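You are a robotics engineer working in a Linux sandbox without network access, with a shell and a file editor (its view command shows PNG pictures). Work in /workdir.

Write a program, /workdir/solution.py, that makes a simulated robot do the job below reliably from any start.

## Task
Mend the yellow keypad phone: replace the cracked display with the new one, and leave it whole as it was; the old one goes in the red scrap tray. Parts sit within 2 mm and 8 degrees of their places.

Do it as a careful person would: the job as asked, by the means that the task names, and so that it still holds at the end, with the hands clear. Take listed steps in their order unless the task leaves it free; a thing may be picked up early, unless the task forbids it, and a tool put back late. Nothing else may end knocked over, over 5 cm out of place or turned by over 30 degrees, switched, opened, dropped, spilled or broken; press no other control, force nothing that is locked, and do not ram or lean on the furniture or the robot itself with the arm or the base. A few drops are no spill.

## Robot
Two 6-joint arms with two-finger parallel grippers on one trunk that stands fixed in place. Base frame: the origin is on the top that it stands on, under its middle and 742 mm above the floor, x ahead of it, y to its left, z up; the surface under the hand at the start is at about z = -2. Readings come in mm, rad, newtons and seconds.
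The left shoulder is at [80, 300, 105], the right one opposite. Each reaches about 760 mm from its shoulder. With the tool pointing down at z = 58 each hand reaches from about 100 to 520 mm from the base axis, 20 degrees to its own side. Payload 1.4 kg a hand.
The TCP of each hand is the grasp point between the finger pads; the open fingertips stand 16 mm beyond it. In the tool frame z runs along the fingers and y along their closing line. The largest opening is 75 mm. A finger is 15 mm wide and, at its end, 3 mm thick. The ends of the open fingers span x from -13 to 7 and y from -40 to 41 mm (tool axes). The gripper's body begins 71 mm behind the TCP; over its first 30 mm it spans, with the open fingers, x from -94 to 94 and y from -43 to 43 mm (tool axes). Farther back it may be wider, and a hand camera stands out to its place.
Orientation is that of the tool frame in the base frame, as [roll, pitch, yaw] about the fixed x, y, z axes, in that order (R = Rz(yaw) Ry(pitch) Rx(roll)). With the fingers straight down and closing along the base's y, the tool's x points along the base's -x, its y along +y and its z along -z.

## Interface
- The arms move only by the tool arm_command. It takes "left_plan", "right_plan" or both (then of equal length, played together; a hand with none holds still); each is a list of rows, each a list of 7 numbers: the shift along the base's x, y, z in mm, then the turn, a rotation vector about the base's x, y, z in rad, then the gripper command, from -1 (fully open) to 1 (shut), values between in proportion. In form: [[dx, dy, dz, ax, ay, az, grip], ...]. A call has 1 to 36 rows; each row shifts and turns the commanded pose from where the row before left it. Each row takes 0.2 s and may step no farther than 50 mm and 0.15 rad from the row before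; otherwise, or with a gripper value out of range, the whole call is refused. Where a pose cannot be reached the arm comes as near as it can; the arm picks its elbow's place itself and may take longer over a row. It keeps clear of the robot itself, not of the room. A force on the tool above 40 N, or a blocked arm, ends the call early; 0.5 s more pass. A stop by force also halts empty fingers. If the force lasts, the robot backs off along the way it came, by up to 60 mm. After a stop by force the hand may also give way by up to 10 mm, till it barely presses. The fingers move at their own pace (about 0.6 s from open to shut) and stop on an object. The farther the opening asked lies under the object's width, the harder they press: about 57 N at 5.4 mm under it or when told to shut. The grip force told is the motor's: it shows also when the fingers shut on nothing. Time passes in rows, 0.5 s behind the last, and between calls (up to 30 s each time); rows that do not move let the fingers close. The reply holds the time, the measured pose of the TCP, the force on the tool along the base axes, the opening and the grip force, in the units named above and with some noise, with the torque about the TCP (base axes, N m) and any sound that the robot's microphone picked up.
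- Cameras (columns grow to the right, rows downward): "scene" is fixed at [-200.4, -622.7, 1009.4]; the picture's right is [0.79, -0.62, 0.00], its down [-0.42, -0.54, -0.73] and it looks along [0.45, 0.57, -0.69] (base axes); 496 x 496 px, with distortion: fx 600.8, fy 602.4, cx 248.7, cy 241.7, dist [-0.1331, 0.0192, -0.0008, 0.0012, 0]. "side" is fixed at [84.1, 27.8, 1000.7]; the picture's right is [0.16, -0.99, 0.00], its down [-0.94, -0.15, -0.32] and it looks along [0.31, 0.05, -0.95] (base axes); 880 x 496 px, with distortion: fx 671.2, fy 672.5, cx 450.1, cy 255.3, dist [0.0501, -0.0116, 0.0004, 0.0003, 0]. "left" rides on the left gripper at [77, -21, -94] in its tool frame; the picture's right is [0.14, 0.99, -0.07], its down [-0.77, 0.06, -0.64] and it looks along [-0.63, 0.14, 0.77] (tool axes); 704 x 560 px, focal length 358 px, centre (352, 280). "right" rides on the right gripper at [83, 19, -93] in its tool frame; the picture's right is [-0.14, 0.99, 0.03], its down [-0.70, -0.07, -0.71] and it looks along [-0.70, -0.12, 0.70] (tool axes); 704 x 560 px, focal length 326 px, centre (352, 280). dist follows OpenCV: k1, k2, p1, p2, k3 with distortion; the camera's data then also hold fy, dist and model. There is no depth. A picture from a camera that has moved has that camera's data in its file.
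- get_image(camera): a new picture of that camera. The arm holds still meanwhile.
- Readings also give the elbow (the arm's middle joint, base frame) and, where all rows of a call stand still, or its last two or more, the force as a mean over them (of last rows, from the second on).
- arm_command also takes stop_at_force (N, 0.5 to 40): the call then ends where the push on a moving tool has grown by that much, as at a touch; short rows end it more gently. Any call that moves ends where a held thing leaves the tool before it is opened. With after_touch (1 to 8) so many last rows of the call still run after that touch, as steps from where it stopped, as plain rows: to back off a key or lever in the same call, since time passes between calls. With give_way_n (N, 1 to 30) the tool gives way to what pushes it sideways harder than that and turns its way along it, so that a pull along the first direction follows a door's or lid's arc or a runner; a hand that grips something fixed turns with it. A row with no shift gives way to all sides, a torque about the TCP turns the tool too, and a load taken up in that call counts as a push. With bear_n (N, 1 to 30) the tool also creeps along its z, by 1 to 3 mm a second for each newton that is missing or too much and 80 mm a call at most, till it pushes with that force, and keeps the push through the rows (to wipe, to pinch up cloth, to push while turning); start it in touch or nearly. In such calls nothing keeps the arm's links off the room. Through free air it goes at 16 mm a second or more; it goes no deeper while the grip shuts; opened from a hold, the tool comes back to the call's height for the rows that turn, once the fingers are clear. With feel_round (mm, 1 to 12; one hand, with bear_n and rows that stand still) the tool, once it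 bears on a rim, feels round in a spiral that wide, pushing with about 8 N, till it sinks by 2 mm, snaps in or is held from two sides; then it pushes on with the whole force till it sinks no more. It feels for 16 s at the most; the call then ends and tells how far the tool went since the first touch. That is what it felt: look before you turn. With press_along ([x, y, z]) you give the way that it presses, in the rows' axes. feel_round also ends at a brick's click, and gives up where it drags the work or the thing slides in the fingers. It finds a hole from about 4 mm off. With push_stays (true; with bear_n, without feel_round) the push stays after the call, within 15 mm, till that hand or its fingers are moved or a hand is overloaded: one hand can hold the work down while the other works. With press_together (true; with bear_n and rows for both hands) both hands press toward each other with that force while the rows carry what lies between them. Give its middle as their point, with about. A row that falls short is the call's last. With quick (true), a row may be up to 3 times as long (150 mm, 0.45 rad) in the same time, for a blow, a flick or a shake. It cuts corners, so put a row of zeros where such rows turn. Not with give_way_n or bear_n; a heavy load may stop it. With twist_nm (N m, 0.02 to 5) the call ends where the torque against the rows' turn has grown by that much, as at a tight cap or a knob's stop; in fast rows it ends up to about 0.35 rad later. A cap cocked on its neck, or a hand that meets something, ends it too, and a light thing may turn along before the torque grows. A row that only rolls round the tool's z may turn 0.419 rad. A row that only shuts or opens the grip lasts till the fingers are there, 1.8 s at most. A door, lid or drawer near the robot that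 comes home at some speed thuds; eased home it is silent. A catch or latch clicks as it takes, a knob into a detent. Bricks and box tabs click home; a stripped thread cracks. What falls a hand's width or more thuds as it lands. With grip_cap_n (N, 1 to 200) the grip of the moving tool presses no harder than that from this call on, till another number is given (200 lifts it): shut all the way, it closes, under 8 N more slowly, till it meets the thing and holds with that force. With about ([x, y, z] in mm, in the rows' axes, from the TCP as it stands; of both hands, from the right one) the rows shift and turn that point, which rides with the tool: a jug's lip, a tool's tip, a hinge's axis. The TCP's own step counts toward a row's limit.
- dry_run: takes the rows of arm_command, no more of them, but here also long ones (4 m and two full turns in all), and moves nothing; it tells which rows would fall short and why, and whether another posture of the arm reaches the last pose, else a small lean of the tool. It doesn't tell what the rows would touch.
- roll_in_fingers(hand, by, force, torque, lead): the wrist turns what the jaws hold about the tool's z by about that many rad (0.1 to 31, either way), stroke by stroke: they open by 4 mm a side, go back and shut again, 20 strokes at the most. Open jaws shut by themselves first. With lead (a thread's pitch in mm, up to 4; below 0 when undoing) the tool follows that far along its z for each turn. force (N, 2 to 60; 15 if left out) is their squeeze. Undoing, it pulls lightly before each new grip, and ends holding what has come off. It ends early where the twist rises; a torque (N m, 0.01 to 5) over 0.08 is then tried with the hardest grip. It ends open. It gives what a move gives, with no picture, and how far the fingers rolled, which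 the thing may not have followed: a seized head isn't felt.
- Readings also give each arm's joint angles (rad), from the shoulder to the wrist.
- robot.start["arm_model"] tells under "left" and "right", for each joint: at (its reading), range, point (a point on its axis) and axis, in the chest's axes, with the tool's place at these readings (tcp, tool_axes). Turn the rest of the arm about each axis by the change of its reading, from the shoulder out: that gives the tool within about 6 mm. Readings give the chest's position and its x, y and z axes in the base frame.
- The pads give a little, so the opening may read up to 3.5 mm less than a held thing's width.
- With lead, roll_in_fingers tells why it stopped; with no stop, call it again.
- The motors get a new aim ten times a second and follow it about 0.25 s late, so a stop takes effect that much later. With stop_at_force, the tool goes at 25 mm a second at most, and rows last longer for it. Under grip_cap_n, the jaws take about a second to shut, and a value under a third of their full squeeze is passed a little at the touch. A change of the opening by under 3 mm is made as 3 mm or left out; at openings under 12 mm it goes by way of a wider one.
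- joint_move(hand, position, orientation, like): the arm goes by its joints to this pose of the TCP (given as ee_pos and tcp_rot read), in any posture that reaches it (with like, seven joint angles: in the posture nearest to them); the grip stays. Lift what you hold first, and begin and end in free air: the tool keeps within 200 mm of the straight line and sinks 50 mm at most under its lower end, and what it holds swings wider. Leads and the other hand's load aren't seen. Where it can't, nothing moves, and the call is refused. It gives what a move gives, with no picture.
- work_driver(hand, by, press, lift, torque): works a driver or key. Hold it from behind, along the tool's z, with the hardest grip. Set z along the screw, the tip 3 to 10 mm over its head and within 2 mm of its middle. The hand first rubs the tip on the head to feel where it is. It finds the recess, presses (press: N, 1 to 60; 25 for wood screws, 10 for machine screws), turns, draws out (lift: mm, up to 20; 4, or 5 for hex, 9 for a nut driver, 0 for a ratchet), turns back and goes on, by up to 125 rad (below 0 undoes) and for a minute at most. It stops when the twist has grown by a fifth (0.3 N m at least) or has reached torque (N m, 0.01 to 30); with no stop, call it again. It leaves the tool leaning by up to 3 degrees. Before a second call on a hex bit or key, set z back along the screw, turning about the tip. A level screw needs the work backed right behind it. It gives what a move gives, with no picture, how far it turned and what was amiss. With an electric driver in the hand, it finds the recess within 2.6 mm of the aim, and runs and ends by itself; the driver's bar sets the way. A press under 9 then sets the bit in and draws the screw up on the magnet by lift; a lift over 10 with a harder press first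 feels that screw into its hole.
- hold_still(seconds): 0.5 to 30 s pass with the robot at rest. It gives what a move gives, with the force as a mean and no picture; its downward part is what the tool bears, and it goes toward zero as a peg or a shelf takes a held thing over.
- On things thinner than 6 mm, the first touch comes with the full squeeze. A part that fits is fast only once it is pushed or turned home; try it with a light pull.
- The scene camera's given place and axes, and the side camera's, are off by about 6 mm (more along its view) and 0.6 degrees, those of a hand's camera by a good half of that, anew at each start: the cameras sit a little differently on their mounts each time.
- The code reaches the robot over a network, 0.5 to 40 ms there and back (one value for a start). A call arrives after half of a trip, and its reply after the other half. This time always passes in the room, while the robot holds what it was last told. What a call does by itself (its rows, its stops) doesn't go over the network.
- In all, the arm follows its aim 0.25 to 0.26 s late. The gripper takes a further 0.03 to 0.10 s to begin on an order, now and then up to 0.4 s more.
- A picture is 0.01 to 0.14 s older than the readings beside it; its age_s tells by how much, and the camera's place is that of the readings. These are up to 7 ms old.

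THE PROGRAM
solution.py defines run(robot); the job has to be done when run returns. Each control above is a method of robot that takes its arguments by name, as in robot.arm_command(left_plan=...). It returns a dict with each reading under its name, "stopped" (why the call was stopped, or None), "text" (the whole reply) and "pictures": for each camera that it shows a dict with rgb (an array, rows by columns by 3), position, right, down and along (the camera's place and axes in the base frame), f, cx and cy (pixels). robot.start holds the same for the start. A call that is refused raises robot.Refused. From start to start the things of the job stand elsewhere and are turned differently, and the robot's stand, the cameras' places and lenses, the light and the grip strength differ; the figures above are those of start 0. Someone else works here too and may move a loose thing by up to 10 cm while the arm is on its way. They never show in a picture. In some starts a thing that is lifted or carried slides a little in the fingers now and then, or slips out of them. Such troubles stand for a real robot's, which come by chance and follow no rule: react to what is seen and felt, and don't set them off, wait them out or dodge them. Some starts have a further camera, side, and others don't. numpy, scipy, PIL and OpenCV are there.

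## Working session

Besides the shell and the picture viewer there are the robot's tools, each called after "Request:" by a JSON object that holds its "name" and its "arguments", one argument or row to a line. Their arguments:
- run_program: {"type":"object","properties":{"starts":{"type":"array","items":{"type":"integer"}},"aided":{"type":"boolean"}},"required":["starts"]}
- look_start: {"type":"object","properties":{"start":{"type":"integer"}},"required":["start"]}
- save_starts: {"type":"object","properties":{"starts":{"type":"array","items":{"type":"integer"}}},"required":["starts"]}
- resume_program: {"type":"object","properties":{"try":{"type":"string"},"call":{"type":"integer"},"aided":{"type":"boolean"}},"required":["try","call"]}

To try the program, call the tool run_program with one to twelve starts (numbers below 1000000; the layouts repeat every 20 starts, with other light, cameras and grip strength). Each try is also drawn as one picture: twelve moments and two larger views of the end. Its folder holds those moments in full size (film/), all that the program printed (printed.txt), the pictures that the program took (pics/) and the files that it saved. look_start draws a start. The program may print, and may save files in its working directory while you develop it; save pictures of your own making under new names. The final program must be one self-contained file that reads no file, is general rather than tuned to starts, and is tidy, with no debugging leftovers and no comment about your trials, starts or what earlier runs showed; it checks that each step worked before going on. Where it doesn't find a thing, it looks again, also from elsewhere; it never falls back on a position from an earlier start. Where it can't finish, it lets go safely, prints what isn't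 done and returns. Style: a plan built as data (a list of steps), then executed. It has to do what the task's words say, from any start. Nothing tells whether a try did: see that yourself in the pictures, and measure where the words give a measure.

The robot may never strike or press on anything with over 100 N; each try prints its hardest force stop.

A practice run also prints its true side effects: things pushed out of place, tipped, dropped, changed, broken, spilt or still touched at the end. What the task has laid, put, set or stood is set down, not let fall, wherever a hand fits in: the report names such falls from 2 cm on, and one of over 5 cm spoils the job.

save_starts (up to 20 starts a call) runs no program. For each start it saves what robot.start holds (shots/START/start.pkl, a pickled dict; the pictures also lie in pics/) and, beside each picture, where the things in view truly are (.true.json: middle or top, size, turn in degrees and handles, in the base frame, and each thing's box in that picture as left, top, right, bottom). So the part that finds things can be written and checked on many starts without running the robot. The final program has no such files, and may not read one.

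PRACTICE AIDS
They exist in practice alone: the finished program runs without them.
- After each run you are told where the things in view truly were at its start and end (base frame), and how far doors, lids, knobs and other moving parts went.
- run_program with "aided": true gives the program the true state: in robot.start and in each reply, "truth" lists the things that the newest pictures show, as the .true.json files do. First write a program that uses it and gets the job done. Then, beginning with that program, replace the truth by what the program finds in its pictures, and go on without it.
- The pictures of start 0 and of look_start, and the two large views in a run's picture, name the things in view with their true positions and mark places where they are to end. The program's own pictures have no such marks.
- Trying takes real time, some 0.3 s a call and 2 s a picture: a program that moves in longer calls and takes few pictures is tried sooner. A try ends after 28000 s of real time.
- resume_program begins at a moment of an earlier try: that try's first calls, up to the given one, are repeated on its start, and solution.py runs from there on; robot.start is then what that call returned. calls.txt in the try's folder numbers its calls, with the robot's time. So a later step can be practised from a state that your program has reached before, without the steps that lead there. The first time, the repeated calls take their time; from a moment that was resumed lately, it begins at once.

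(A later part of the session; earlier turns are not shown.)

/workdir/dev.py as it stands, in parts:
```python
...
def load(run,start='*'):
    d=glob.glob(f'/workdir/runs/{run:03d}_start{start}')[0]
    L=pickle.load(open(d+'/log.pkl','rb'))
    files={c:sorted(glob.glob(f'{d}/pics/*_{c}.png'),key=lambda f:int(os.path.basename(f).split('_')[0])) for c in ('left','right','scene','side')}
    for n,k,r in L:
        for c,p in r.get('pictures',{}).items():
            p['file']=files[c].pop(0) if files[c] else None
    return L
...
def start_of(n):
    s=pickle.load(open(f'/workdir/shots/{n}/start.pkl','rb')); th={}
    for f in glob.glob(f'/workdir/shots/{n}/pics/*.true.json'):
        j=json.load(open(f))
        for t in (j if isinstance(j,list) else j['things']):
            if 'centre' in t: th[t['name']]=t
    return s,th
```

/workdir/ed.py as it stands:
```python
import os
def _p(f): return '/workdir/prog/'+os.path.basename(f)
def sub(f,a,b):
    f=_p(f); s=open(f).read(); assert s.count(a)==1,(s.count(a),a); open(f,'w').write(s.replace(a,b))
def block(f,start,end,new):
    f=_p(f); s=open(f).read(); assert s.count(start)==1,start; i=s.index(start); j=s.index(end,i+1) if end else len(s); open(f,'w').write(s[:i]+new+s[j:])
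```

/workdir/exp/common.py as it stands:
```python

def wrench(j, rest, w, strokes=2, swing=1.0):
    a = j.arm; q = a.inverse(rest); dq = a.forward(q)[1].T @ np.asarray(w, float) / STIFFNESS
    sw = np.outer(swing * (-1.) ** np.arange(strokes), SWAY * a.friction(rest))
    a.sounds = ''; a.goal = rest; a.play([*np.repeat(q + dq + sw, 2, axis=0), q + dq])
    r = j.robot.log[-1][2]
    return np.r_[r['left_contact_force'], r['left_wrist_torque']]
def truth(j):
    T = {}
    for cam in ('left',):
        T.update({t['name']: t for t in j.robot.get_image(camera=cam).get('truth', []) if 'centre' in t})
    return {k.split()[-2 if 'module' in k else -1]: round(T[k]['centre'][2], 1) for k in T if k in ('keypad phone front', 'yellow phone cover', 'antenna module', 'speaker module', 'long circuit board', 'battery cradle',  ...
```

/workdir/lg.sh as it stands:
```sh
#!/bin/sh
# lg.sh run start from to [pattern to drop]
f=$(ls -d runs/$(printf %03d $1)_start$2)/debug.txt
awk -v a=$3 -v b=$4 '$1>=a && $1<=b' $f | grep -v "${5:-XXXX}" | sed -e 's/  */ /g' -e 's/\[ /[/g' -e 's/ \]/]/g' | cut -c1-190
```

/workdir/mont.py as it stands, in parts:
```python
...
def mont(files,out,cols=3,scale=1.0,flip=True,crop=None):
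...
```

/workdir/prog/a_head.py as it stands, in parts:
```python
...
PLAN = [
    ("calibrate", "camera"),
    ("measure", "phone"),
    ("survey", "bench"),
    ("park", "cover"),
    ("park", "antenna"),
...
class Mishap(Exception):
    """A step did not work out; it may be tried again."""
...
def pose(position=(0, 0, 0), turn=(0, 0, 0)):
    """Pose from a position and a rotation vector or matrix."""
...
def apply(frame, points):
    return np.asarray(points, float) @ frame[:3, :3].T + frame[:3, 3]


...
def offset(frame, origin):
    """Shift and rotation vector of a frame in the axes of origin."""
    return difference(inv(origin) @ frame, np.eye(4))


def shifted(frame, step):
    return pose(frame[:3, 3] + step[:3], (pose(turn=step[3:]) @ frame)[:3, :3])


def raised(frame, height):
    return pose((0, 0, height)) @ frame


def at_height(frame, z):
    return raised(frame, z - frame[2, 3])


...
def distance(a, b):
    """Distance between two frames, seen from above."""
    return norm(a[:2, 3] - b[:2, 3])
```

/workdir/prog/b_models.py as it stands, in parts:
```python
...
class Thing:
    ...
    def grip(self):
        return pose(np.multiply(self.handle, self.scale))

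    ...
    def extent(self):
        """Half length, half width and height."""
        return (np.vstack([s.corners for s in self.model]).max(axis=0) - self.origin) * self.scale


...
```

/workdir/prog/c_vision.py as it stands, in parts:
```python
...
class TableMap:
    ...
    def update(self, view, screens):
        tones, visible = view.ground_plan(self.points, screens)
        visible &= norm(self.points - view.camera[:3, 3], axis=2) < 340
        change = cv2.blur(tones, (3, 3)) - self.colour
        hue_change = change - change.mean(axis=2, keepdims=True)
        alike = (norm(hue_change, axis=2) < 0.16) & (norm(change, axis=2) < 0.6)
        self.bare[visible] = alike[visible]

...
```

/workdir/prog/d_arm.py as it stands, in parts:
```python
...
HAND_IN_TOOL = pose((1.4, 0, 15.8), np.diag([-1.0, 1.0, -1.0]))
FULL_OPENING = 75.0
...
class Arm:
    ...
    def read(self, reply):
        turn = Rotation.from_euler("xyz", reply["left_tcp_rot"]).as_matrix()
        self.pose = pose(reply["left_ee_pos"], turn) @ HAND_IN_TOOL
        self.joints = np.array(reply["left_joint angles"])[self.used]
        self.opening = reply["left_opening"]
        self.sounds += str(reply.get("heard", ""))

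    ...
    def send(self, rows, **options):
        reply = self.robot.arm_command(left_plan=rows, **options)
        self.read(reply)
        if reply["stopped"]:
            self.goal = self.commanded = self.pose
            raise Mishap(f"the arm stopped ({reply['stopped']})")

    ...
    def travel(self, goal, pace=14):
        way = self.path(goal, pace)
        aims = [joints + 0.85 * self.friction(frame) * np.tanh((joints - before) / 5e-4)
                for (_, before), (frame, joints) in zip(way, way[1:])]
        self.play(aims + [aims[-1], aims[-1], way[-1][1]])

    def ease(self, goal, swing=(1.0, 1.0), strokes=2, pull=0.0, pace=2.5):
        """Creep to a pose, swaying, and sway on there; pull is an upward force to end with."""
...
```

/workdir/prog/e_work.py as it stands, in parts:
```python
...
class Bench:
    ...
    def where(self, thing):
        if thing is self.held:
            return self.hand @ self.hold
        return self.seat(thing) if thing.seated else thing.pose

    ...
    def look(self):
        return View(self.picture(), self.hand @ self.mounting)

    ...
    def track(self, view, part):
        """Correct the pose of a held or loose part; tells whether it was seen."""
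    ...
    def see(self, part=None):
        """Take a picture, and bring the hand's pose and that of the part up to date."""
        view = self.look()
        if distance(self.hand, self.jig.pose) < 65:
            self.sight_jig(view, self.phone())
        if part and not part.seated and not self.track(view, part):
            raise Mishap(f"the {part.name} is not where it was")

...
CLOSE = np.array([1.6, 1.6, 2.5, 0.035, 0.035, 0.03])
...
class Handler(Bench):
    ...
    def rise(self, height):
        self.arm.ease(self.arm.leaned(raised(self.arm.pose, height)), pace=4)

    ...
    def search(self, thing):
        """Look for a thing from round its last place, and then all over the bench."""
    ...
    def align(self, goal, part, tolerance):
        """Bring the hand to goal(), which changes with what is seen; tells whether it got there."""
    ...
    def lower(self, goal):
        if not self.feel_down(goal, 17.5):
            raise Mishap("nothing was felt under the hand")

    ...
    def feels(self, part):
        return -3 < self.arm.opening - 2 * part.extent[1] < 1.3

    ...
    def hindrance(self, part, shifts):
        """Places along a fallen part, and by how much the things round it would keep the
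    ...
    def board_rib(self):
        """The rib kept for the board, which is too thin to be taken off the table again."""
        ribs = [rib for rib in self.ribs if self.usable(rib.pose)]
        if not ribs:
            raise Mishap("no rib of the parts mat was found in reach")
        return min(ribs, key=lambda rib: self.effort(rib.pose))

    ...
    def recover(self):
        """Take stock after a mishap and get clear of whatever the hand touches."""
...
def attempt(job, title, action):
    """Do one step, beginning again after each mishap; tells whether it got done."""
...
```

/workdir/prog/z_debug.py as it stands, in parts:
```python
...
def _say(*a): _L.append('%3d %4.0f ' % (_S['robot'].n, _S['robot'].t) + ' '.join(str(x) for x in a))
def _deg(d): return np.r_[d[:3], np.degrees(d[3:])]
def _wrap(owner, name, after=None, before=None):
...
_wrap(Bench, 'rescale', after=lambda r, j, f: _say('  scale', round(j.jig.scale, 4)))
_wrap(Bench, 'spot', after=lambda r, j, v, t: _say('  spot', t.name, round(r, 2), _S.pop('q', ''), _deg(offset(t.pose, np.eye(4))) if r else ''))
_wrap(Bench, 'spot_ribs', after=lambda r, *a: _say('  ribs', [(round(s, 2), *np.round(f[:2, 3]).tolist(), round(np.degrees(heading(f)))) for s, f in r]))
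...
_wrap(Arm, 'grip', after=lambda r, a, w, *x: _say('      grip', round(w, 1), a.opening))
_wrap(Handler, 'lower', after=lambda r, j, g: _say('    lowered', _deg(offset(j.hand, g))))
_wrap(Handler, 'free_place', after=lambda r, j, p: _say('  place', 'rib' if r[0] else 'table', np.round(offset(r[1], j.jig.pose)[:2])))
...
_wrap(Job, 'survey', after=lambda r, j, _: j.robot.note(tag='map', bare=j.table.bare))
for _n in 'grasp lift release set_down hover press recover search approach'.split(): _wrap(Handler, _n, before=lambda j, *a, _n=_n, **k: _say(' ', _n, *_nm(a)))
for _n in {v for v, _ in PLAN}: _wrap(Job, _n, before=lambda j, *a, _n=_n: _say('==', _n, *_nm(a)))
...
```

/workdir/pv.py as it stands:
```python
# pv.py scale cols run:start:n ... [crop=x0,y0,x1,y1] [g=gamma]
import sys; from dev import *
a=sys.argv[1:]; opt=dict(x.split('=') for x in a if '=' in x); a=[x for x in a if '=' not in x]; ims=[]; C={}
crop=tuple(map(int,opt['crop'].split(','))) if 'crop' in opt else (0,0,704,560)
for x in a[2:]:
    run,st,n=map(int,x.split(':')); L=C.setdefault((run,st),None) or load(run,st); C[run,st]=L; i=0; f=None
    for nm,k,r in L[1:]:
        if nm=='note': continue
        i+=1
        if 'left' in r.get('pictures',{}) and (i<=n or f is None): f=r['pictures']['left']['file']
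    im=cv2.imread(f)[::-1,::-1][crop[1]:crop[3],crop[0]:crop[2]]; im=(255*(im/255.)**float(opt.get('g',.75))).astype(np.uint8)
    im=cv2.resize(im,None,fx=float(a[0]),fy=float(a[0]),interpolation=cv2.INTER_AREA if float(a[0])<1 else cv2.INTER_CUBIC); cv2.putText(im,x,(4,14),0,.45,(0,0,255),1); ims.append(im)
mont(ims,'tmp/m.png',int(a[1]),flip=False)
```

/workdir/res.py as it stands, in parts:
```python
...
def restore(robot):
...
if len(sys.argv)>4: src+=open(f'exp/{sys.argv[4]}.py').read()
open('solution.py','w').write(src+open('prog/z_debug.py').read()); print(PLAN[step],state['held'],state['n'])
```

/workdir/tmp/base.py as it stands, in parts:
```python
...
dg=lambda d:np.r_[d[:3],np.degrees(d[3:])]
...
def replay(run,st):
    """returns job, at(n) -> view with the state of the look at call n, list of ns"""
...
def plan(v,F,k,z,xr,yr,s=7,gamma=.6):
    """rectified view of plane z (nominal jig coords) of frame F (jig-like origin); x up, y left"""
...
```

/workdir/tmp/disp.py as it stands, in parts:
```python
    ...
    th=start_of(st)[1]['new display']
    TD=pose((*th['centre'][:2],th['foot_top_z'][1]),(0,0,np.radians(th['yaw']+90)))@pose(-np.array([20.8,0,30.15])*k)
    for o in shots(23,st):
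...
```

```bash
cd /workdir && cat > tmp/t.py <<'E'
import pickle,glob,re,collections
for f in sorted(glob.glob('runs/0[1-9]*/log.pkl')):
    i=0; H=[]
    for n,k,r in pickle.load(open(f,'rb'))[1:]:
        if n=='note': continue
        i+=1
        m=re.search(r'leant on something, up to (\d+)',str(r.get('text','')))
        if m: H.append((i,int(m.group(1)),r['left_ee_pos'],r['left_joint angles'],r['left_elbow']))
        if 'approached as far' in str(r.get('text','')): print(f,i,'short')
    if H: print(f,len(H),H[0],max(h[1] for h in H))
E
python - < tmp/t.py; ./lg.sh 43 13 0 12; python pv.py 0.7 2 43:13:4 43:13:17
```

```text
runs/028_start9/log.pkl 126 short
runs/028_start9/log.pkl 127 short
runs/033_start9/log.pkl 617 short
runs/033_start9/log.pkl 618 short
runs/033_start9/log.pkl 619 short
runs/033_start9/log.pkl 620 short
runs/039_start5/log.pkl 404 (2, 5, [310.2, 437.7, 49.4], [-0.436, 0.227, 0.0, 1.873, 1.028, 1.569, -0.454], [132.1, 333.9, 362.0]) 35
 1 0 == mount board
 1 0 hover board
 1 0 grasp board
 2 634 grip 44.3 44.5
 2 634 approach board
 3 636 travel [293. 143. 48.] 3 [22.53 47.31 0.82 0.22 -1.09 -1.48]
 4 636 LOST board [0.29, 0.27, 0.3, 0.47]
 4 636 spot board 0.95 [0.29, 0.27, 0.3, 0.47, 0.0, 0.0, 0.04, 0.15, 0.0, 0.0, 0.0, 0.0, 0.4, 0.42, 0.84, 0.95, 0.05, 0.03, 0.08, 0.11, 0.0, 0.0, 0.04, 0.08, 0.83, 0.95, 0.4, 0.32, 0.12, 0.0
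 5 643 travel [315. 192. 48.] 3 [19.66 51.04 0.8 0.51 -1.3 -1.4]
 7 644 travel [313. 193. 48.] 3 [20.81 50.75 1.2 0.49 -1.4 -1.51]
 8 646 travel [313. 193. 45.] 3 [20.92 50.47 -0.21 0.57 -1.05 -1.62]
```

View /workdir/runs/043_start13/film.png

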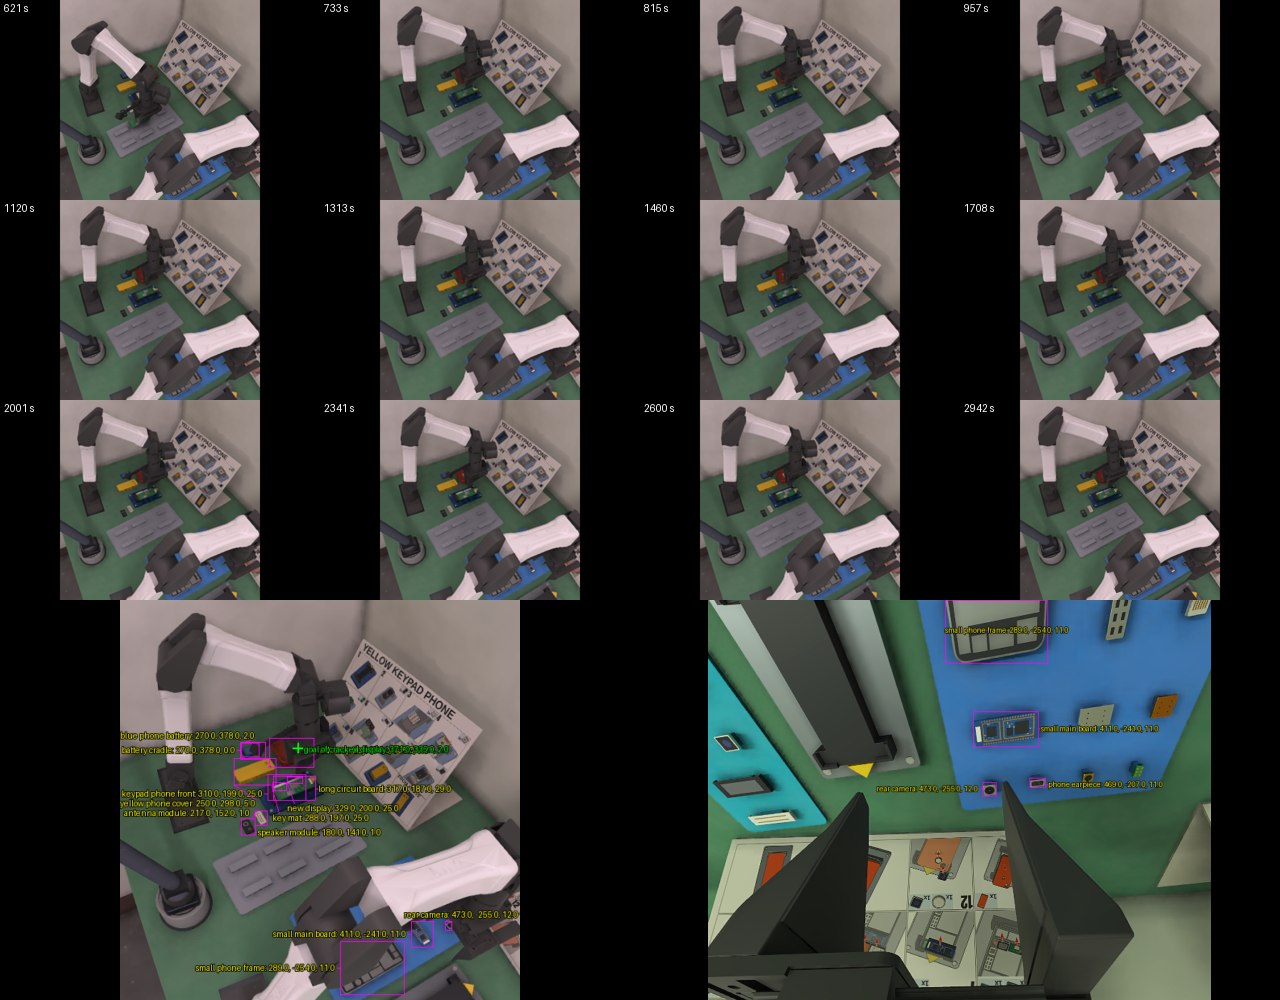

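```bash
cd /workdir && cat >> exp/common.py <<'E'

_D = dict(armed=False, rng=np.random.default_rng(1))
def arm_drop(j, share=None):
    _D.update(armed=True, share=share)
    if 'on' in _D: return
    _D['on'] = 1; a = j.arm; travel, send = a.travel, a.send
    _D['rng'] = np.random.default_rng(int(abs(j.jig.pose[0, 3]) * 1000))
    def travel2(goal, **k):
        if not (_D['armed'] and j.held and not j.held.load and distance(goal, a.goal) > 55): return travel(goal, **k)
        _D['armed'] = False; before = a.commanded @ inv(HAND_IN_TOOL)
        def send2(rows, **o):
            share = _D['share'] or _D['rng'].uniform(0.1, 0.95); n = max(1, int(round(share * (len(rows) - 3))))
            g = float(1 - 2 * (a.opening + 8) / FULL_OPENING)
            rows = rows[:n] + [rows[n][:6] + [g]]; c = before
            for r in rows: c = shifted(c, np.array(r[:6]))
            a.send = send; send(rows + [[0, 0, 0, 0, 0, 0, g]] + [[0, 0, 0, 0, 0, 0, 1]] * 4); a.commanded = c @ HAND_IN_TOOL; a.goal = a.pose
            _say('DROP', j.held.name, np.round(offset(j.where(j.held), j.jig.pose)[:3]))
            raise Mishap('DROP')
        a.send = send2; travel(goal, **k)
    a.travel = travel2
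E
cat > exp/e7.py <<'E'
def run(robot):
    j, step = restore(robot); b = j.held; back = [v for v, n in PLAN[9:] if n == b.name][0]
    globals()['print'] = lambda *a: None
    for s in (0.25, 0.45, 0.35, 0.6):
        for verb, share in (('park', s), (back, 0.9 - s)):
            arm_drop(j, share)
            if not attempt(j, verb, lambda: getattr(j, verb)(b)): return
E
sed -i "s/'grasp lift release set_down hover press recover search approach'/'grasp lift release set_down hover press recover search approach drag bed_down'/" prog/z_debug.py
python - <<'E'
from ed import *
sub('z_debug.py',"_say('  spot', t.name, round(r, 2), _S.pop('q', ''), _deg(offset(t.pose, np.eye(4))) if r else '')","_say('  spot', t.name, round(r, 2), sorted(_S.pop('q', [0]))[-1], _deg(offset(t.pose, j.jig.pose)) if r else '')")
sub('z_debug.py',"_wrap(Handler, 'lower',","_wrap(Handler, 'grip_for', after=lambda r, j, p: p.fallen and _say('  grip_for', _deg(offset(r[0], pose())), r[1], 'lies', _deg(offset(p.pose, j.jig.pose)), np.round(j.hindrance(p, (0, 0, 0))[1][0]).astype(int)))\n_wrap(Handler, 'lower',")
E
python res.py 37 12 262 e7
```

```text
('park', 'board') board 262
```

Request:
{"name": "resume_program", "arguments": {
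  "try": "037_start12",
  "call": 262
}}

```text
start 12: the program ran to its end; ended at 2239 s after 770 calls; force stops 2, the hardest at 43 N; side effects: none; picture: runs/044_start12/film.png
truly, at the start (base frame, mm): new display middle [448.0, -46.0, 3.0], turned -90.0 degrees; keypad phone front middle [381.0, 110.0, 19.0], turned -95.0 degrees; yellow phone cover middle [381.0, 110.0, 23.0], turned -95.0 degrees; red scrap tray top [489.0, 235.0, -5.0], turned -100.0 degrees; large shield middle [413.0, -268.0, 3.0], turned -95.0 degrees; small main board middle [408.0, -340.0, 3.0], turned -95.0 degrees; sim reader middle [345.0, -260.0, 3.0], turned -95.0 degrees; blue parts mat middle [354.0, -284.0, -4.0], turned -95.0 degrees; phone earpiece middle [473.0, -316.0, 3.0], turned -95.0 degrees; small shield middle [418.0, -217.0, 3.0], turned -95.0 degrees; front camera middle [477.0, -269.0, 3.0], turned -95.0 degrees; memory card reader middle [349.0, -213.0, 3.0], turned -95.0 degrees; rear camera middle [469.0, -363.0, 4.0], turned -95.0 degrees; headphone jack middle [481.0, -224.0, 4.0], turned -95.0 degrees; red scrap tray middle [489.0, 235.0, 1.0], turned -100.0 degrees; vibration motor middle [287.0, -256.0, 3.0], turned -95.0 degrees
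truly, at the end (base frame, mm): new display middle [448.0, -47.0, 3.0], turned -91.0 degrees; long circuit board middle [381.0, 110.0, 21.0], turned -94.0 degrees; blue phone battery middle [248.0, 191.0, -5.0], turned -95.0 degrees; keypad phone front middle [381.0, 110.0, 19.0], turned -95.0 degrees; speaker module middle [260.0, 42.0, -6.0], turned -88.0 degrees; antenna module middle [273.0, 120.0, -6.0], turned -95.0 degrees; battery cradle middle [248.0, 191.0, -7.0], turned -95.0 degrees; yellow phone cover middle [358.0, 210.0, -2.0], turned -95.0 degrees; red scrap tray top [489.0, 235.0, -5.0], turned -100.0 degrees; large shield middle [413.0, -268.0, 3.0], turned -95.0 degrees; small main board middle [408.0, -340.0, 3.0], turned -95.0 degrees; sim reader middle [345.0, -260.0, 3.0], turned -95.0 degrees; blue parts mat middle [354.0, -284.0, -4.0], turned -95.0 degrees; phone earpiece middle [473.0, -316.0, 3.0], turned -95.0 degrees; small shield middle [418.0, -217.0, 3.0], turned -95.0 degrees; front camera middle [477.0, -269.0, 3.0], turned -95.0 degrees
```

```bash
cd /workdir && cat > dl.sh <<'E'
#!/bin/sh
# dl.sh run start [from to]: the log's lines about drops and mishaps
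f=$(ls -d runs/$(printf %03d $1)_start$2)/debug.txt
awk -v a=${3:-0} -v b=${4:-99999} '$1+0>=a && $1+0<=b' $f | grep "DROP \|MISHAP\|grip_for\|drag\|Error\|search\|place rib" | grep -v "MISHAP DROP" | sed -e 's/  */ /g' -e 's/\[ /[/g' -e 's/ \]/]/g' -e 's/\(\.[0-9]\)[0-9]/\1/g' -e 's/(stopped in row.*hand): //' -e 's/; the commanded.*//' | cut -c1-150
E
chmod +x dl.sh; ./dl.sh 44 12
```

```text
 2 0 place rib [-120. -168.]
 4 502 DROP board [-45. -54. 43.]
 11 515 drag board
 24 546 grip_for [-1.9 0. -1.6 -0. -0. 0.] False lies [-36.0 -72.0 1.4 0. 0. 2.0] [0 0 0 0 0 0 0 0 0 5 5 5]
 33 573 !! MISHAP the arm stopped the force on the tool passed its limit at 43 N (the readings are from after the stop)
 38 582 drag board
 54 623 grip_for [-1.9 0. -1.6 -0. -0. 0.] False lies [-39.7 -74.4 1.0 0. 0. -0.1] [0 0 0 0 0 0 0 0 0 0 0 0]
 67 653 !! MISHAP the arm stopped the held thing left the tool
 72 662 drag board
 87 700 grip_for [-1.9 0. -1.6 -0. -0. 0.] False lies [-41.4 -80.2 1.2 0. 0. -0.0] [0 0 0 0 0 0 0 0 0 0 0 0]
 98 726 !! MISHAP the arm stopped the held thing left the tool
103 734 drag board
118 772 grip_for [-1.9 0. -1.6 -0. 0. 0.] False lies [-45.8 -90.8 1.5 0. 0. -0.2] [0 0 0 0 0 0 0 0 0 0 0 0]
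131 801 !! MISHAP the arm stopped the held thing left the tool
136 810 drag board
151 847 grip_for [-1.9 0. -1.6 0. -0. -0.] False lies [-46.2 -97.1 1.3 0. 0. -0.9] [0 0 0 0 0 0 0 0 0 0 0 0]
163 875 place rib [-120. -168.]
188 927 DROP board [-20. -47. 42.]
195 940 drag board
208 970 grip_for [-1.9 -0. -1.6 -0. 0. 0.] False lies [-32. -73.7 1.3 0. 0. 1.7] [0 0 0 0 0 0 0 0 0 0 0 0]
244 1045 place rib [-121. -168.]
245 1051 DROP board [-65. -73. 42.]
252 1063 grip_for [-1.9 0. -1.6 0. -0. 0.] False lies [-50.2 -56.1 8.8 7.6 0.0 -3.6] [0 0 0 0 0 0 0 0 0 0 0 0]
266 1094 place rib [-121. -168.]
294 1152 DROP board [-43. -81. 43.]
301 1164 grip_for [-1.9 0. -1.6 0. -0. -0.] False lies [-54.9 -100.6 4.8 8.9 0.0 5.0] [0 0 0 0 0 0 0 0 0 0 0 0]
312 1195 !! MISHAP the fingers missed the board 
318 1205 grip_for [-1.9 0. -1.6 0. -0. -0.] False lies [-56.8 -102.3 6.7 8.4 1.1 5.1] [0 0 0 0 0 0 0 0 0 0 0 0]
331 1243 !! MISHAP the fingers missed the board 
337 1253 drag board
351 1289 grip_for [-1.9 0. -1.6 0. 0. 0.] False lies [-57.1 -99.7 5.8 3.7 2.3 3.5] [0 0 0 0 0 0 0 0 0 0 0 0]
360 1316 !! MISHAP the fingers missed the board 
365 1325 drag board
379 1361 grip_for [-1.9 0. -1.6 0. -0. 0.] False lies [-56.5 -101.3 5.5 0.8 3.3 3.9] [0 0 0 0 0 0 0 0 0 0 0 0]
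388 1390 !! MISHAP the fingers missed the board 
395 1402 drag board
408 1432 grip_for [-1.9 0. -1.6 0. -0. -0.] False lies [-62.1 -86.8 4.5 -0.2 3.4 10.3] [0 0 0 0 0 0 0 0 0 0 0 0]
446 1510 place rib [-123. -168.]
447 1515 DROP board [-57. -66. 42.]
452 1522 grip_for [-1.9 0. -1.6 0. 0. 0.] False lies [-50.2 -66.2 6.5 14.4 -0.2 -1.9] [0 2 0 0 0 0 0 0 0 0 0 0]
463 1554 !! MISHAP the fingers missed the board 
469 1564 drag board
482 1597 grip_for [-1.9 0. -1.6 0. 0. -0.] False lies [-54.6 -72.2 1.0 0. 0. -2.4] [0 0 0 0 0 0 0 0 0 0 0 0]
491 1623 !! MISHAP the fingers missed the board 
497 1634 drag board
511 1668 grip_for [-1.9 -0. -1.6 0. 0. -0.] False lies [-47.8 -76.0 1.0 0. 0. -2.2] [0 0 0 0 0 0 0 0 0 0 0 0]
522 1694 !! MISHAP the arm stopped the held thing left the tool
527 1702 drag board
542 1740 grip_for [-1.9 0. -1.6 0. 0. 0.] False lies [-48.6 -85.4 1.4 0. 0. -2.2] [0 0 0 0 0 0 0 0 0 0 0 0]
553 1766 !! MISHAP the arm stopped the held thing left the tool
558 1774 drag board
571 1807 grip_for [-1.9 0. -1.6 0. 0. 0.] False lies [-48.1 -91.7 1.4 0. 0. -2.6] [0 0 0 0 0 0 0 0 0 0 0 0]
583 1834 place rib [-123. -168.]
611 1896 DROP board [-35. -70. 43.]
618 1908 grip_for [-1.9 0. -1.6 0. 0. 0.] False lies [-46.5 -89.4 1.9 0. 0. 3.1] [0 0 0 0 0 0 0 0 0 0 0 0]
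629 1933 !! MISHAP the arm stopped the held thing left the tool
634 1941 grip_for [-1.9 0. -1.6 0. 0. 0.] False lies [-47.2 -90.3 1.7 0. 0. 2.8] [0 0 0 0 0 0 0 0 0 0 0 0]
670 2015 place rib [-121. -170.]
671 2021 DROP board [-86. -89. 41.]
678 2034 grip_for [8.1 0. -1.6 0. 0. 0.] False lies [-68.6 -71.2 4.2 -1.0 3.6 -9.4] [3 0 0 0 2 3 3 0 0 0 0 0]
687 2059 !! MISHAP the arm stopped the force on the tool passed its limit at 40 N (the readings are from after the stop)
692 2067 grip_for [16.2 0. -1.6 -0. -0. 0.] False lies [-67.5 -69.0 4.5 -1.1 3.7 -11.5] [3 0 0 0 2 3 3 3 0 0 0 0]
709 2108 place rib [-121. -170.]
737 2167 DROP board [-58. -104. 43.]
744 2180 grip_for [-1.9 -0. -1.6 -0. 0. -0.] False lies [-71.6 -122.6 5.4 -8.9 -0.4 3.2] [0 0 0 0 0 0 0 0 0 0 0 0]
```

```bash
cd /workdir && grep -A2 "bed_down" runs/044_start12/debug.txt | grep -v "bed_down\|^--" | sed -e 's/  */ /g' | cut -c1-110 | paste - - ; ./lg.sh 44 12 24 34;  cat > tmp/t.py <<'E'
exec(open('tmp/base.py').read())
L=[x for x in load(44,12) if x[0]!='note']
for i in list(range(28,34))+list(range(60,68)):
    n,k,r=L[i]
    if 'left_ee_pos' in r: print(i,len(k['left_plan']),r['left_ee_pos'],np.degrees(r['left_tcp_rot']),r['left_contact_force'],r['left_wrist_torque'],r['left_opening'])
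E
python - < tmp/t.py; python pv.py 0.9 3 44:12:66 44:12:130 44:12:301 44:12:351 44:12:452 44:12:482 crop=130,130,600,500
```

```text
 33 573 HEARD None stopped in row 1 (left hand): the force on the tool passed its limit at 43 N (the readings 	 33 573 !! MISHAP the arm stopped (stopped in row 1 (left hand): the force on the tool passed its limit at 43 
 65 651 grip 0 38.9	 66 651 see [0.89, 0.89] hand-part [-1.12 0.13 -0.58 0.76 0.03 -0.01]
 96 723 grip 0 38.9	 97 723 see [0.88, 0.89] hand-part [-1.25 0.13 -0.43 1.17 0.08 0.14]
129 799 grip 0 38.9	130 799 see [0.88, 0.89] hand-part [-2.55 0.13 -0.48 0.95 0.2 0.07]
160 871 grip 0 38.9	161 871 see [0.88, 0.89] hand-part [-1.14 0.12 -0.57 0.6 -0.36 0.09]
217 994 grip 0 38.9	218 994 see [0.87, 0.89] hand-part [-1.49 0.12 -0.66 0.5 -0.07 0.09]
263 1090 grip 0 38.9	264 1090 see [0.49, 0.83] hand-part [-0.88 0.37 -3.53 4.56 -0.5 -0.25]
312 1195 grip 0 0.0	312 1195 !! MISHAP the fingers missed the board 
331 1243 grip 0 0.0	331 1243 !! MISHAP the fingers missed the board 
360 1316 grip 0 0.0	360 1316 !! MISHAP the fingers missed the board 
388 1390 grip 0 25.4	388 1390 !! MISHAP the fingers missed the board 
463 1554 grip 0 0.0	463 1554 !! MISHAP the fingers missed the board 
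491 1623 grip 0 0.0	491 1623 !! MISHAP the fingers missed the board 
520 1692 grip 0 38.9	521 1692 see [0.88, 0.89] hand-part [-1.25 0.14 -0.53 1.17 -0.06 -0.24]
551 1764 grip 0 38.9	552 1764 see [0.9, 0.89] hand-part [-2.78 0.14 -0.61 1.01 0.04 -0.09]
580 1830 grip 0 38.9	581 1830 see [0.89, 0.9] hand-part [-2.1 0.13 -0.67 0.8 -0.07 0.08]
627 1931 grip 0 38.6	628 1931 see [0.88, 0.88] hand-part [-1.24 0.13 -0.64 0.86 0. 0.03]
644 1968 grip 0 38.9	645 1968 see [0.9, 0.9] hand-part [-0.53 0.12 -0.65 0.75 0. 0.06]
687 2059 HEARD None stopped in row 1 (left hand): the force on the tool passed its limit at 40 N (the readings	687 2059 !! MISHAP the arm stopped (stopped in row 1 (left hand): the force on the tool passed its limit at 40
706 2105 grip 0 38.9	707 2105 see [0.46, 0.78, 0.46, 0.78] hand-part [18.81 0.14 -2.3 1.49 -0.1 0.68]
754 2207 grip 0 38.9	755 2207 see [0.52, 0.87] hand-part [-2.08 0.27 -2.31 5.02 0.11 -0.08]
 24 546 grip_for [-1.93 0. -1.6 -0. -0. 0.] False lies [-36.07 -72.01 1.47 0. 0. 2.08] [0 0 0 0 0 0 0 0 0 5 5 5]
 25 548 travel [335. 33. 10.] 4 [-1.34 0.4 -0.55 0.39 0.19 0.]
 26 552 settle [0.22 -0. 0.26 0. -0.05 -0.18] sag [2.67 -0.63 -8.02 2.37 -0.78 -0.51]
 27 552 see [0.89, 0.89] hand-part [-2.36 -0.18 10.94 -0.02 -0.05 -0.46]
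 29 563 bed_down
 33 573 HEARD None stopped in row 1 (left hand): the force on the tool passed its limit at 43 N (the readings are from after the stop); the commanded pose is now the measured one [2.9, -2.4,
 33 573 !! MISHAP the arm stopped (stopped in row 1 (left hand): the force on the tool passed its limit at 43 N (the readings are from after the stop); the commanded pose is now the measured
 33 573 recover
28 29 [335.9, 33.9, 18.4] [-175.5     1.6  -177.39] [-1.3, 1.2, 5.1] [0.23, -0.03, -0.01] 45.6
29 17 [337.6, 33.6, 18.5] [-176.3     1.2  -177.27] [-0.2, -0.3, 0.4] [0.11, -0.06, 0.03] 45.6
30 9 [338.2, 35.6, 18.8] [-173.89    1.78 -177.27] [-3.6, 1.0, 6.7] [0.26, -0.06, 0.02] 45.6
31 13 [337.8, 34.1, 15.1] [ 179.97    1.6  -177.62] [0.5, -2.8, 5.7] [0.28, -0.09, -0.04] 45.6
32 9 [337.6, 33.3, 8.0] [ 178.19    1.09 -177.39] [-1.1, 1.9, 6.9] [-0.18, -0.04, 0.05] 45.4
33 1 [340.1, 25.2, 9.3] [ 179.91    1.49 -177.39] [2.9, -2.4, 2.1] [0.04, 0.01, 0.02] 7.0
60 29 [334.5, 31.5, 8.8] [-176.3     1.32 -179.62] [-1.6, -0.2, 0.2] [0.01, -0.12, -0.01] 45.6
61 9 [334.1, 31.4, 9.0] [-176.47    1.09 -179.62] [-1.3, -0.7, -0.4] [0.0, -0.06, -0.05] 45.6
62 9 [334.3, 33.1, 9.4] [-173.61    1.83 -179.56] [-2.7, 1.2, 6.9] [0.22, -0.05, -0.02] 45.4
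63 13 [333.8, 31.1, 8.1] [-179.51    1.2   180.02] [-0.6, -1.0, 4.8] [-0.02, 0.01, -0.01] 45.6
64 7 [333.7, 31.1, 6.5] [-177.73    1.09 -179.79] [-1.9, 1.5, 10.4] [-0.18, -0.02, 0.01] 45.6
65 1 [333.7, 29.4, 6.6] [-177.22    1.09 -179.68] [-4.4, 2.7, 8.3] [-0.1, 0.02, -0.02] 38.9
67 15 [332.7, 27.1, 10.8] [-177.5     1.09 -179.62] [0.9, 0.2, 0.5] [-0.03, 0.01, -0.03] 0.0
```

View /workdir/tmp/m.png

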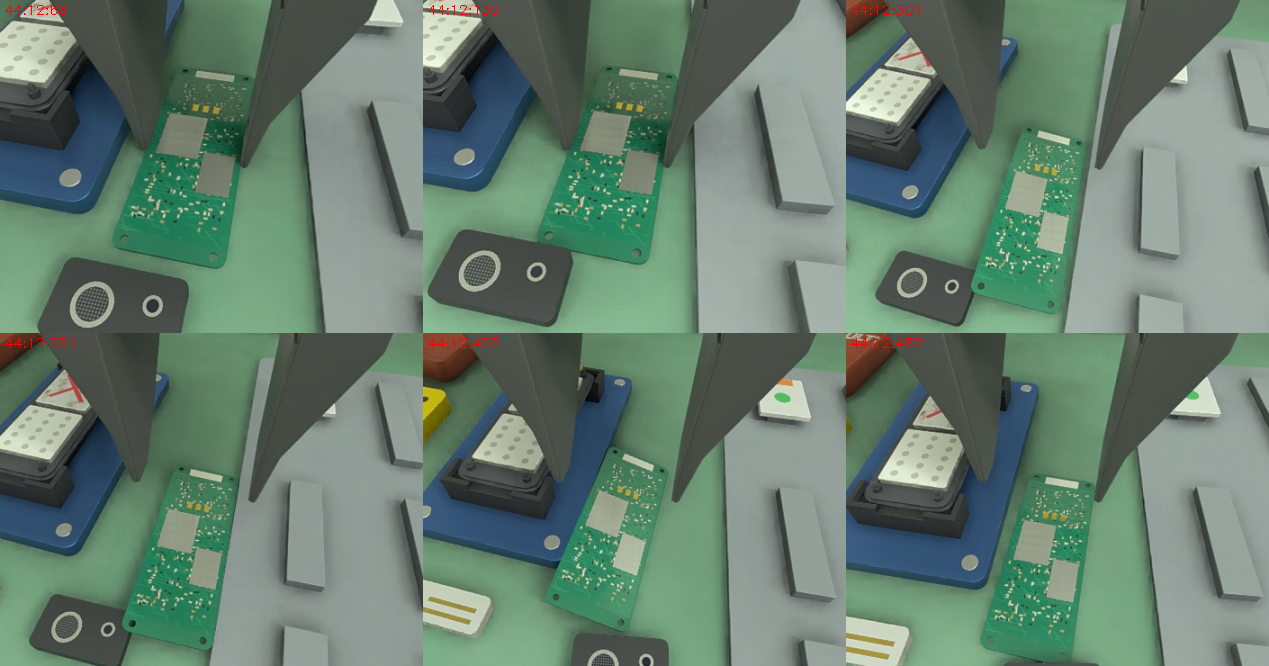

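```bash
cd /workdir && cat > exp/e6.py <<'E'
def run(robot):
    j, _ = restore(robot); a = j.arm; b = j.parts['board']; W = 2 * b.extent[1]
    V = [(0, 0, 14, 'one'), (0, 0, 24, 'one'), (0, 0, 14, 'two'), (0, 0, 24, 'two'), (0, -2, 14, 'one'), (0, 2, 14, 'one'), (0, 0, 24, 'relax'), (0, 0, 24, 'sway'),
         (2, 0, 24, 'two'), (-2, 0, 24, 'two'), (2, 0, 24, 'relax'), (-2, 0, 24, 'relax'), (0, -4, 24, 'two'), (0, 5, 24, 'two'), (0, 0, 8, 'two'), (0, 0, 8, 'one')]
    for roll, pitch, press, mode in V:
        a.grip(W + 6); G = pose(turn=np.radians((roll, pitch, 0))); x = ''
        try:
            j.travel(b.pose @ raised(G, 14)); j.align(lambda: b.pose @ raised(G, 10), b, CLOSE); j.lower(b.pose @ G); rest = at_height(a.goal, a.pose[2, 3])
            if mode == 'two': a.grip(0, 4); x = a.opening
            a.ease(rest, pull=-press, strokes=4)
            if mode in ('relax', 'sway'): a.grip(0, 22); a.grip(0, 3 if mode == 'relax' else 22); a.ease(rest, pull=-press, strokes=4)
            f = robot.log[-1][2]['left_contact_force']; a.grip(0, 22)
            w0 = a.opening; j.see(b); o = _deg(offset(j.hand, b.pose)); hand0 = j.hand; top = raised(a.pose, 12); a.goal = a.pose; ok = 'lift'
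            try:
                a.ease(top, pace=3); ok = 'sway' if j.feels(b) else ok
                a.ease(top, strokes=6); ok = 'HOLDS' if j.feels(b) else ok
            except Mishap: pass
            if ok == 'HOLDS':
                j.held = b; j.hold = inv(hand0) @ b.pose; P0 = b.pose; j.track(j.look(), b); ok += str(_deg(offset(inv(j.hold), pose()))[2:5]); j.held = None; b.pose = P0
            _say('CYCLE', roll, pitch, press, mode, x, f, o[2:5], ok)
            if 'HOLDS' in ok: a.ease(raised(top, -12))
            a.grip(W + 6); j.rise(10)
        except Mishap as e: _say('CYCLE', roll, press, e); j.recover()
E
python res.py 44 12 87 e6
```

```text
('park', 'board') None 87
```

Request:
{"name": "resume_program", "arguments": {
  "try": "044_start12",
  "call": 87
}}

```text
start 12: the program ran to its end; ended at 188 s after 16 calls; force stops 0; side effects: none; picture: runs/045_start12/film.png
truly, at the start (base frame, mm): new display middle [448.0, -46.0, 3.0], turned -90.0 degrees; keypad phone front middle [381.0, 110.0, 19.0], turned -95.0 degrees; yellow phone cover middle [381.0, 110.0, 23.0], turned -95.0 degrees; red scrap tray top [489.0, 235.0, -5.0], turned -100.0 degrees; large shield middle [413.0, -268.0, 3.0], turned -95.0 degrees; small main board middle [408.0, -340.0, 3.0], turned -95.0 degrees; sim reader middle [345.0, -260.0, 3.0], turned -95.0 degrees; blue parts mat middle [354.0, -284.0, -4.0], turned -95.0 degrees; phone earpiece middle [473.0, -316.0, 3.0], turned -95.0 degrees; small shield middle [418.0, -217.0, 3.0], turned -95.0 degrees; front camera middle [477.0, -269.0, 3.0], turned -95.0 degrees; memory card reader middle [349.0, -213.0, 3.0], turned -95.0 degrees; rear camera middle [469.0, -363.0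, 4.0], turned -95.0 degrees; headphone jack middle [481.0, -224.0, 4.0], turned -95.0 degrees; red scrap tray middle [489.0, 235.0, 1.0], turned -100.0 degrees; vibration motor middle [287.0, -256.0, 3.0], turned -95.0 degrees
truly, at the end (base frame, mm): new display middle [448.0, -46.0, 3.0], turned -90.0 degrees; long circuit board middle [381.0, 110.0, 21.0], turned -95.0 degrees; blue phone battery middle [378.0, 110.0, 25.0], turned -95.0 degrees; keypad phone front middle [381.0, 110.0, 19.0], turned -95.0 degrees; speaker module middle [419.0, 107.0, 25.0], turned -95.0 degrees; antenna module middle [339.0, 114.0, 25.0], turned -95.0 degrees; battery cradle middle [378.0, 110.0, 23.0], turned -95.0 degrees; yellow phone cover middle [347.0, 326.0, -2.0], turned 76.0 degrees; red scrap tray top [489.0, 235.0, -5.0], turned -100.0 degrees; large shield middle [413.0, -268.0, 3.0], turned -95.0 degrees; small main board middle [408.0, -340.0, 3.0], turned -95.0 degrees; sim reader middle [345.0, -260.0, 3.0], turned -95.0 degrees; blue parts mat middle [354.0, -284.0, -4.0], turned -95.0 degrees; phone earpiece middle [473.0, -316.0, 3.0], turned -95.0 degrees; small shield middle [418.0, -217.0, 3.0], turned -95.0 degrees; front camera middle [477.0, -269.0, 3.0], turned -95.0 degrees
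^^^^^^^^^^^^^^^^^^^^^^^^^^^^^^^^^^^^^^^^^^^^^^
  File "solution.py", line 703, in ease
    self.play([*np.repeat(swayed, 2, axis=0), aims[-1]])
    ~~~~~~~~~^^^^^^^^^^^^^^^^^^^^^^^^^^^^^^^^^^^^^^^^^^^
  File "solution.py", line 674, in play
    self.send(rows[first:first + 36], **options)
    ~~~~~~~~~^^^^^^^^^^^^^^^^^^^^^^^^^^^^^^^^^^^
  File "solution.py", line 681, in send
    raise Mishap(f"the arm stopped ({reply['stopped']})")
<run_path>.Mishap: the arm stopped (stopped in row 14 (left hand): the arm was blocked (forearm on something outside); the commanded pose is now the measured one)
```

```bash
cd /workdir && head -3 runs/044_start12/calls.txt | cut -c1-150; grep "CYCLE\|Error" runs/045_start12/debug.txt | sed 's/  */ /g' | cut -c1-170
```

```text
1 0.1 s get_image
2 3.6 s arm_command
3 4.8 s arm_command
 12 174 CYCLE 0 14 the board is not where it was
 except Mishap as e: _say('CYCLE', roll, press, e); j.recover()
```

Request:
{"name": "resume_program", "arguments": {
  "try": "044_start12",
  "call": 349
}}

```text
start 12: the program ran to its end; ended at 1499 s after 330 calls; force stops 1, the hardest at 43 N; side effects: none; picture: runs/046_start12/film.png
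truly, at the start (base frame, mm): new display middle [448.0, -46.0, 3.0], turned -90.0 degrees; keypad phone front middle [381.0, 110.0, 19.0], turned -95.0 degrees; yellow phone cover middle [381.0, 110.0, 23.0], turned -95.0 degrees; red scrap tray top [489.0, 235.0, -5.0], turned -100.0 degrees; large shield middle [413.0, -268.0, 3.0], turned -95.0 degrees; small main board middle [408.0, -340.0, 3.0], turned -95.0 degrees; sim reader middle [345.0, -260.0, 3.0], turned -95.0 degrees; blue parts mat middle [354.0, -284.0, -4.0], turned -95.0 degrees; phone earpiece middle [473.0, -316.0, 3.0], turned -95.0 degrees; small shield middle [418.0, -217.0, 3.0], turned -95.0 degrees; front camera middle [477.0, -269.0, 3.0], turned -95.0 degrees; memory card reader middle [349.0, -213.0, 3.0], turned -95.0 degrees; rear camera middle [469.0, -363.0, 4.0], turned -95.0 degrees; headphone jack middle [481.0, -224.0, 4.0], turned -95.0 degrees; red scrap tray middle [489.0, 235.0, 1.0], turned -100.0 degrees; vibration motor middle [287.0, -256.0, 3.0], turned -95.0 degrees
truly, at the end (base frame, mm): new display middle [448.0, -46.0, 3.0], turned -90.0 degrees; key mat middle [358.0, 112.0, 18.0], turned -95.0 degrees; long circuit board middle [320.0, 45.0, -9.0], turned -96.0 degrees; blue phone battery middle [248.0, 191.0, -5.0], turned -95.0 degrees; keypad phone front middle [381.0, 110.0, 19.0], turned -95.0 degrees; speaker module middle [259.0, 52.0, -6.0], turned -96.0 degrees; antenna module middle [273.0, 120.0, -6.0], turned -95.0 degrees; battery cradle middle [248.0, 191.0, -7.0], turned -95.0 degrees; yellow phone cover middle [358.0, 210.0, -2.0], turned -95.0 degrees; cracked display middle [401.0, 109.0, 18.0], turned -95.0 degrees; red scrap tray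 top [489.0, 235.0, -5.0], turned -100.0 degrees; large shield middle [413.0, -268.0, 3.0], turned -95.0 degrees; small main board middle [408.0, -340.0, 3.0], turned -95.0 degrees; sim reader middle [345.0, -260.0, 3.0], turned -95.0 degrees; grey parts mat middle [350.0, -76.0, -4.0], turned -90.0 degrees; blue parts mat middle [354.0, -284.0, -4.0], turned -95.0 degrees
```

```bash
cd /workdir && grep "CYCLE\|Error" runs/046_start12/debug.txt | sed 's/  */ /g' | cut -c1-170
```

```text
 16 733 CYCLE 0 0 14 one [-2.8, 1.4, 10.3] [-0.64 0.28 -0.43] HOLDS[-0.55 0.2 -0.29]
 34 775 CYCLE 0 0 24 one [-2.5, 0.5, 19.1] [-0.65 0.4 -0.52] HOLDS[-0.59 0.3 -0.46]
 52 814 CYCLE 0 0 14 two 39.1 [-3.0, 1.5, 10.9] [-0.73 0.34 0.17] HOLDS[-0.65 0.31 0.34]
 70 853 CYCLE 0 0 24 two 39.1 [-2.7, 4.3, 19.6] [-0.76 0.5 0.31] HOLDS[-0.75 0.38 0.23]
 89 900 CYCLE 0 -2 14 one [-2.9, -1.2, 12.0] [-3.39 0.07 -2.75] HOLDS[-3.42 -0.03 -2.8 ]
107 941 CYCLE 0 2 14 one [-1.3, 0.2, 10.4] [-2.87 0.28 1.23] HOLDS[-2.92 0.19 1.15]
128 989 CYCLE 0 0 24 relax [-3.6, 3.9, 19.1] [-0.7 0.39 0.11] HOLDS[-0.68 0.28 0.05]
148 1031 CYCLE 0 0 24 sway [-3.5, 3.8, 19.8] [-0.74 0.59 0.28] HOLDS[-0.69 0.44 0.14]
167 1076 CYCLE 2 0 24 two 39.1 [-2.2, 2.5, 19.7] [-2.61 1.23 -0.63] HOLDS[-2.65 1.23 -0.66]
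188 1126 CYCLE -2 0 24 two 39.1 [-2.4, -2.0, 20.0] [-2.92 -0.78 -1.31] HOLDS[-2.92 -0.81 -1.3 ]
211 1186 CYCLE 2 0 24 relax [-1.6, 5.1, 19.8] [ 6.14 6.77 -0.48] lift
247 1284 CYCLE -2 0 24 relax [-2.9, 1.0, 20.6] [-3.2 -0.13 -0.88] HOLDS[-3.23 -0.15 -0.9 ]
266 1328 CYCLE 0 -4 24 two 39.1 [-1.9, 2.9, 19.6] [-0.27 0.52 -3.47] HOLDS[-0.17 0.38 -3.64]
293 1403 CYCLE 0 5 24 two 39.1 [-3.1, 0.5, 20.2] [-2.63 0.02 4.41] HOLDS[-2.68 -0.02 4.39]
312 1454 CYCLE 0 0 8 two 0.0 [0.0, -0.3, 4.9] [0.72 1.4 0.52] lift
328 1496 CYCLE 0 0 8 one [-1.4, 0.1, 8.1] [0.84 1.53 0.3 ] lift
```

```bash
cd /workdir && cat > tmp/t.py <<'E'
exec(open('tmp/base.py').read())
for st in (3,5,12,13):
    s,th=start_of(st); ph=th['yellow phone cover']; F=pose(np.array(ph['centre']),(0,0,np.radians(ph['yaw']+90)))
    m=th['grey parts mat']; M=inv(F)@pose(m['centre'],(0,0,np.radians(m['yaw']+90)))
    j,at,ns=replay(37,st); at(ns[-1])
    print(st,round(j.jig.scale,3),m['size'],m['foot_top_z'],[np.round(offset(inv(j.jig.pose)@r.pose,M)[:2]).tolist() for r in j.ribs])
for st in range(20):
    s,th=start_of(st); ph=th['yellow phone cover']; F=pose(np.array(ph['centre']),(0,0,np.radians(ph['yaw']+90)))
    if 'grey parts mat' in th:
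        m=th['grey parts mat']; M=inv(F)@pose(m['centre'],(0,0,np.radians(m['yaw']+90))); w,l=m['size'][:2]
        print(st,m['size'],np.round(apply(M,[(-l/2,w/2,0),(l/2,w/2,0)])[:,:2]).tolist(),end=';')
E
python - < tmp/t.py
```

```text
Traceback (most recent call last):
  File "<stdin>", line 4, in <module>
KeyError: 'grey parts mat'
```

```bash
cd /workdir && cat > tmp/t.py <<'E'
exec(open('tmp/base.py').read())
ims=[]
for run,st,n in ((37,3,None),(37,5,None),(37,12,None),(37,13,None)):
    j,at,ns=replay(run,st)
    N=[k['n'] for nn,k,r in j.log if nn=='note' and k.get('held')=='board']
    at(ns[ns.index(N[1])+1]); rib=j.board_rib().pose; print(st,j.jig.scale,[np.round(offset(r.pose,rib)[:2]).tolist() for r in j.ribs],np.round(dg(offset(rib,j.jig.pose))))
    v=at(N[1]); ims.append(plan(v,rib,1,-8,(-100,230),(-110,90),s=1.7))
mont(ims,'tmp/m.png',4,flip=False)
E
python - < tmp/t.py
```

```text
3 1.0145616302307245 [[74.0, -2.0], [-0.0, 0.0], [-0.0, -62.0], [74.0, -64.0]] [-116. -127.   11.    0.    0.   -9.]
5 0.9501801572905216 [[-81.0, -2.0], [0.0, 0.0], [-82.0, -68.0], [-2.0, -69.0], [85.0, -68.0]] [ -25. -107.   11.    0.    0.    0.]
12 0.9637548717643327 [[0.0, 0.0], [83.0, -2.0], [-1.0, -64.0], [80.0, -65.0]] [-121. -168.   11.    0.    0.    6.]
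13 0.9344565772929536 [[-0.0, 0.0], [-88.0, -0.0], [-85.0, -69.0], [-1.0, -67.0], [95.0, -65.0]] [-102. -134.   11.    0.    0.    3.]
```

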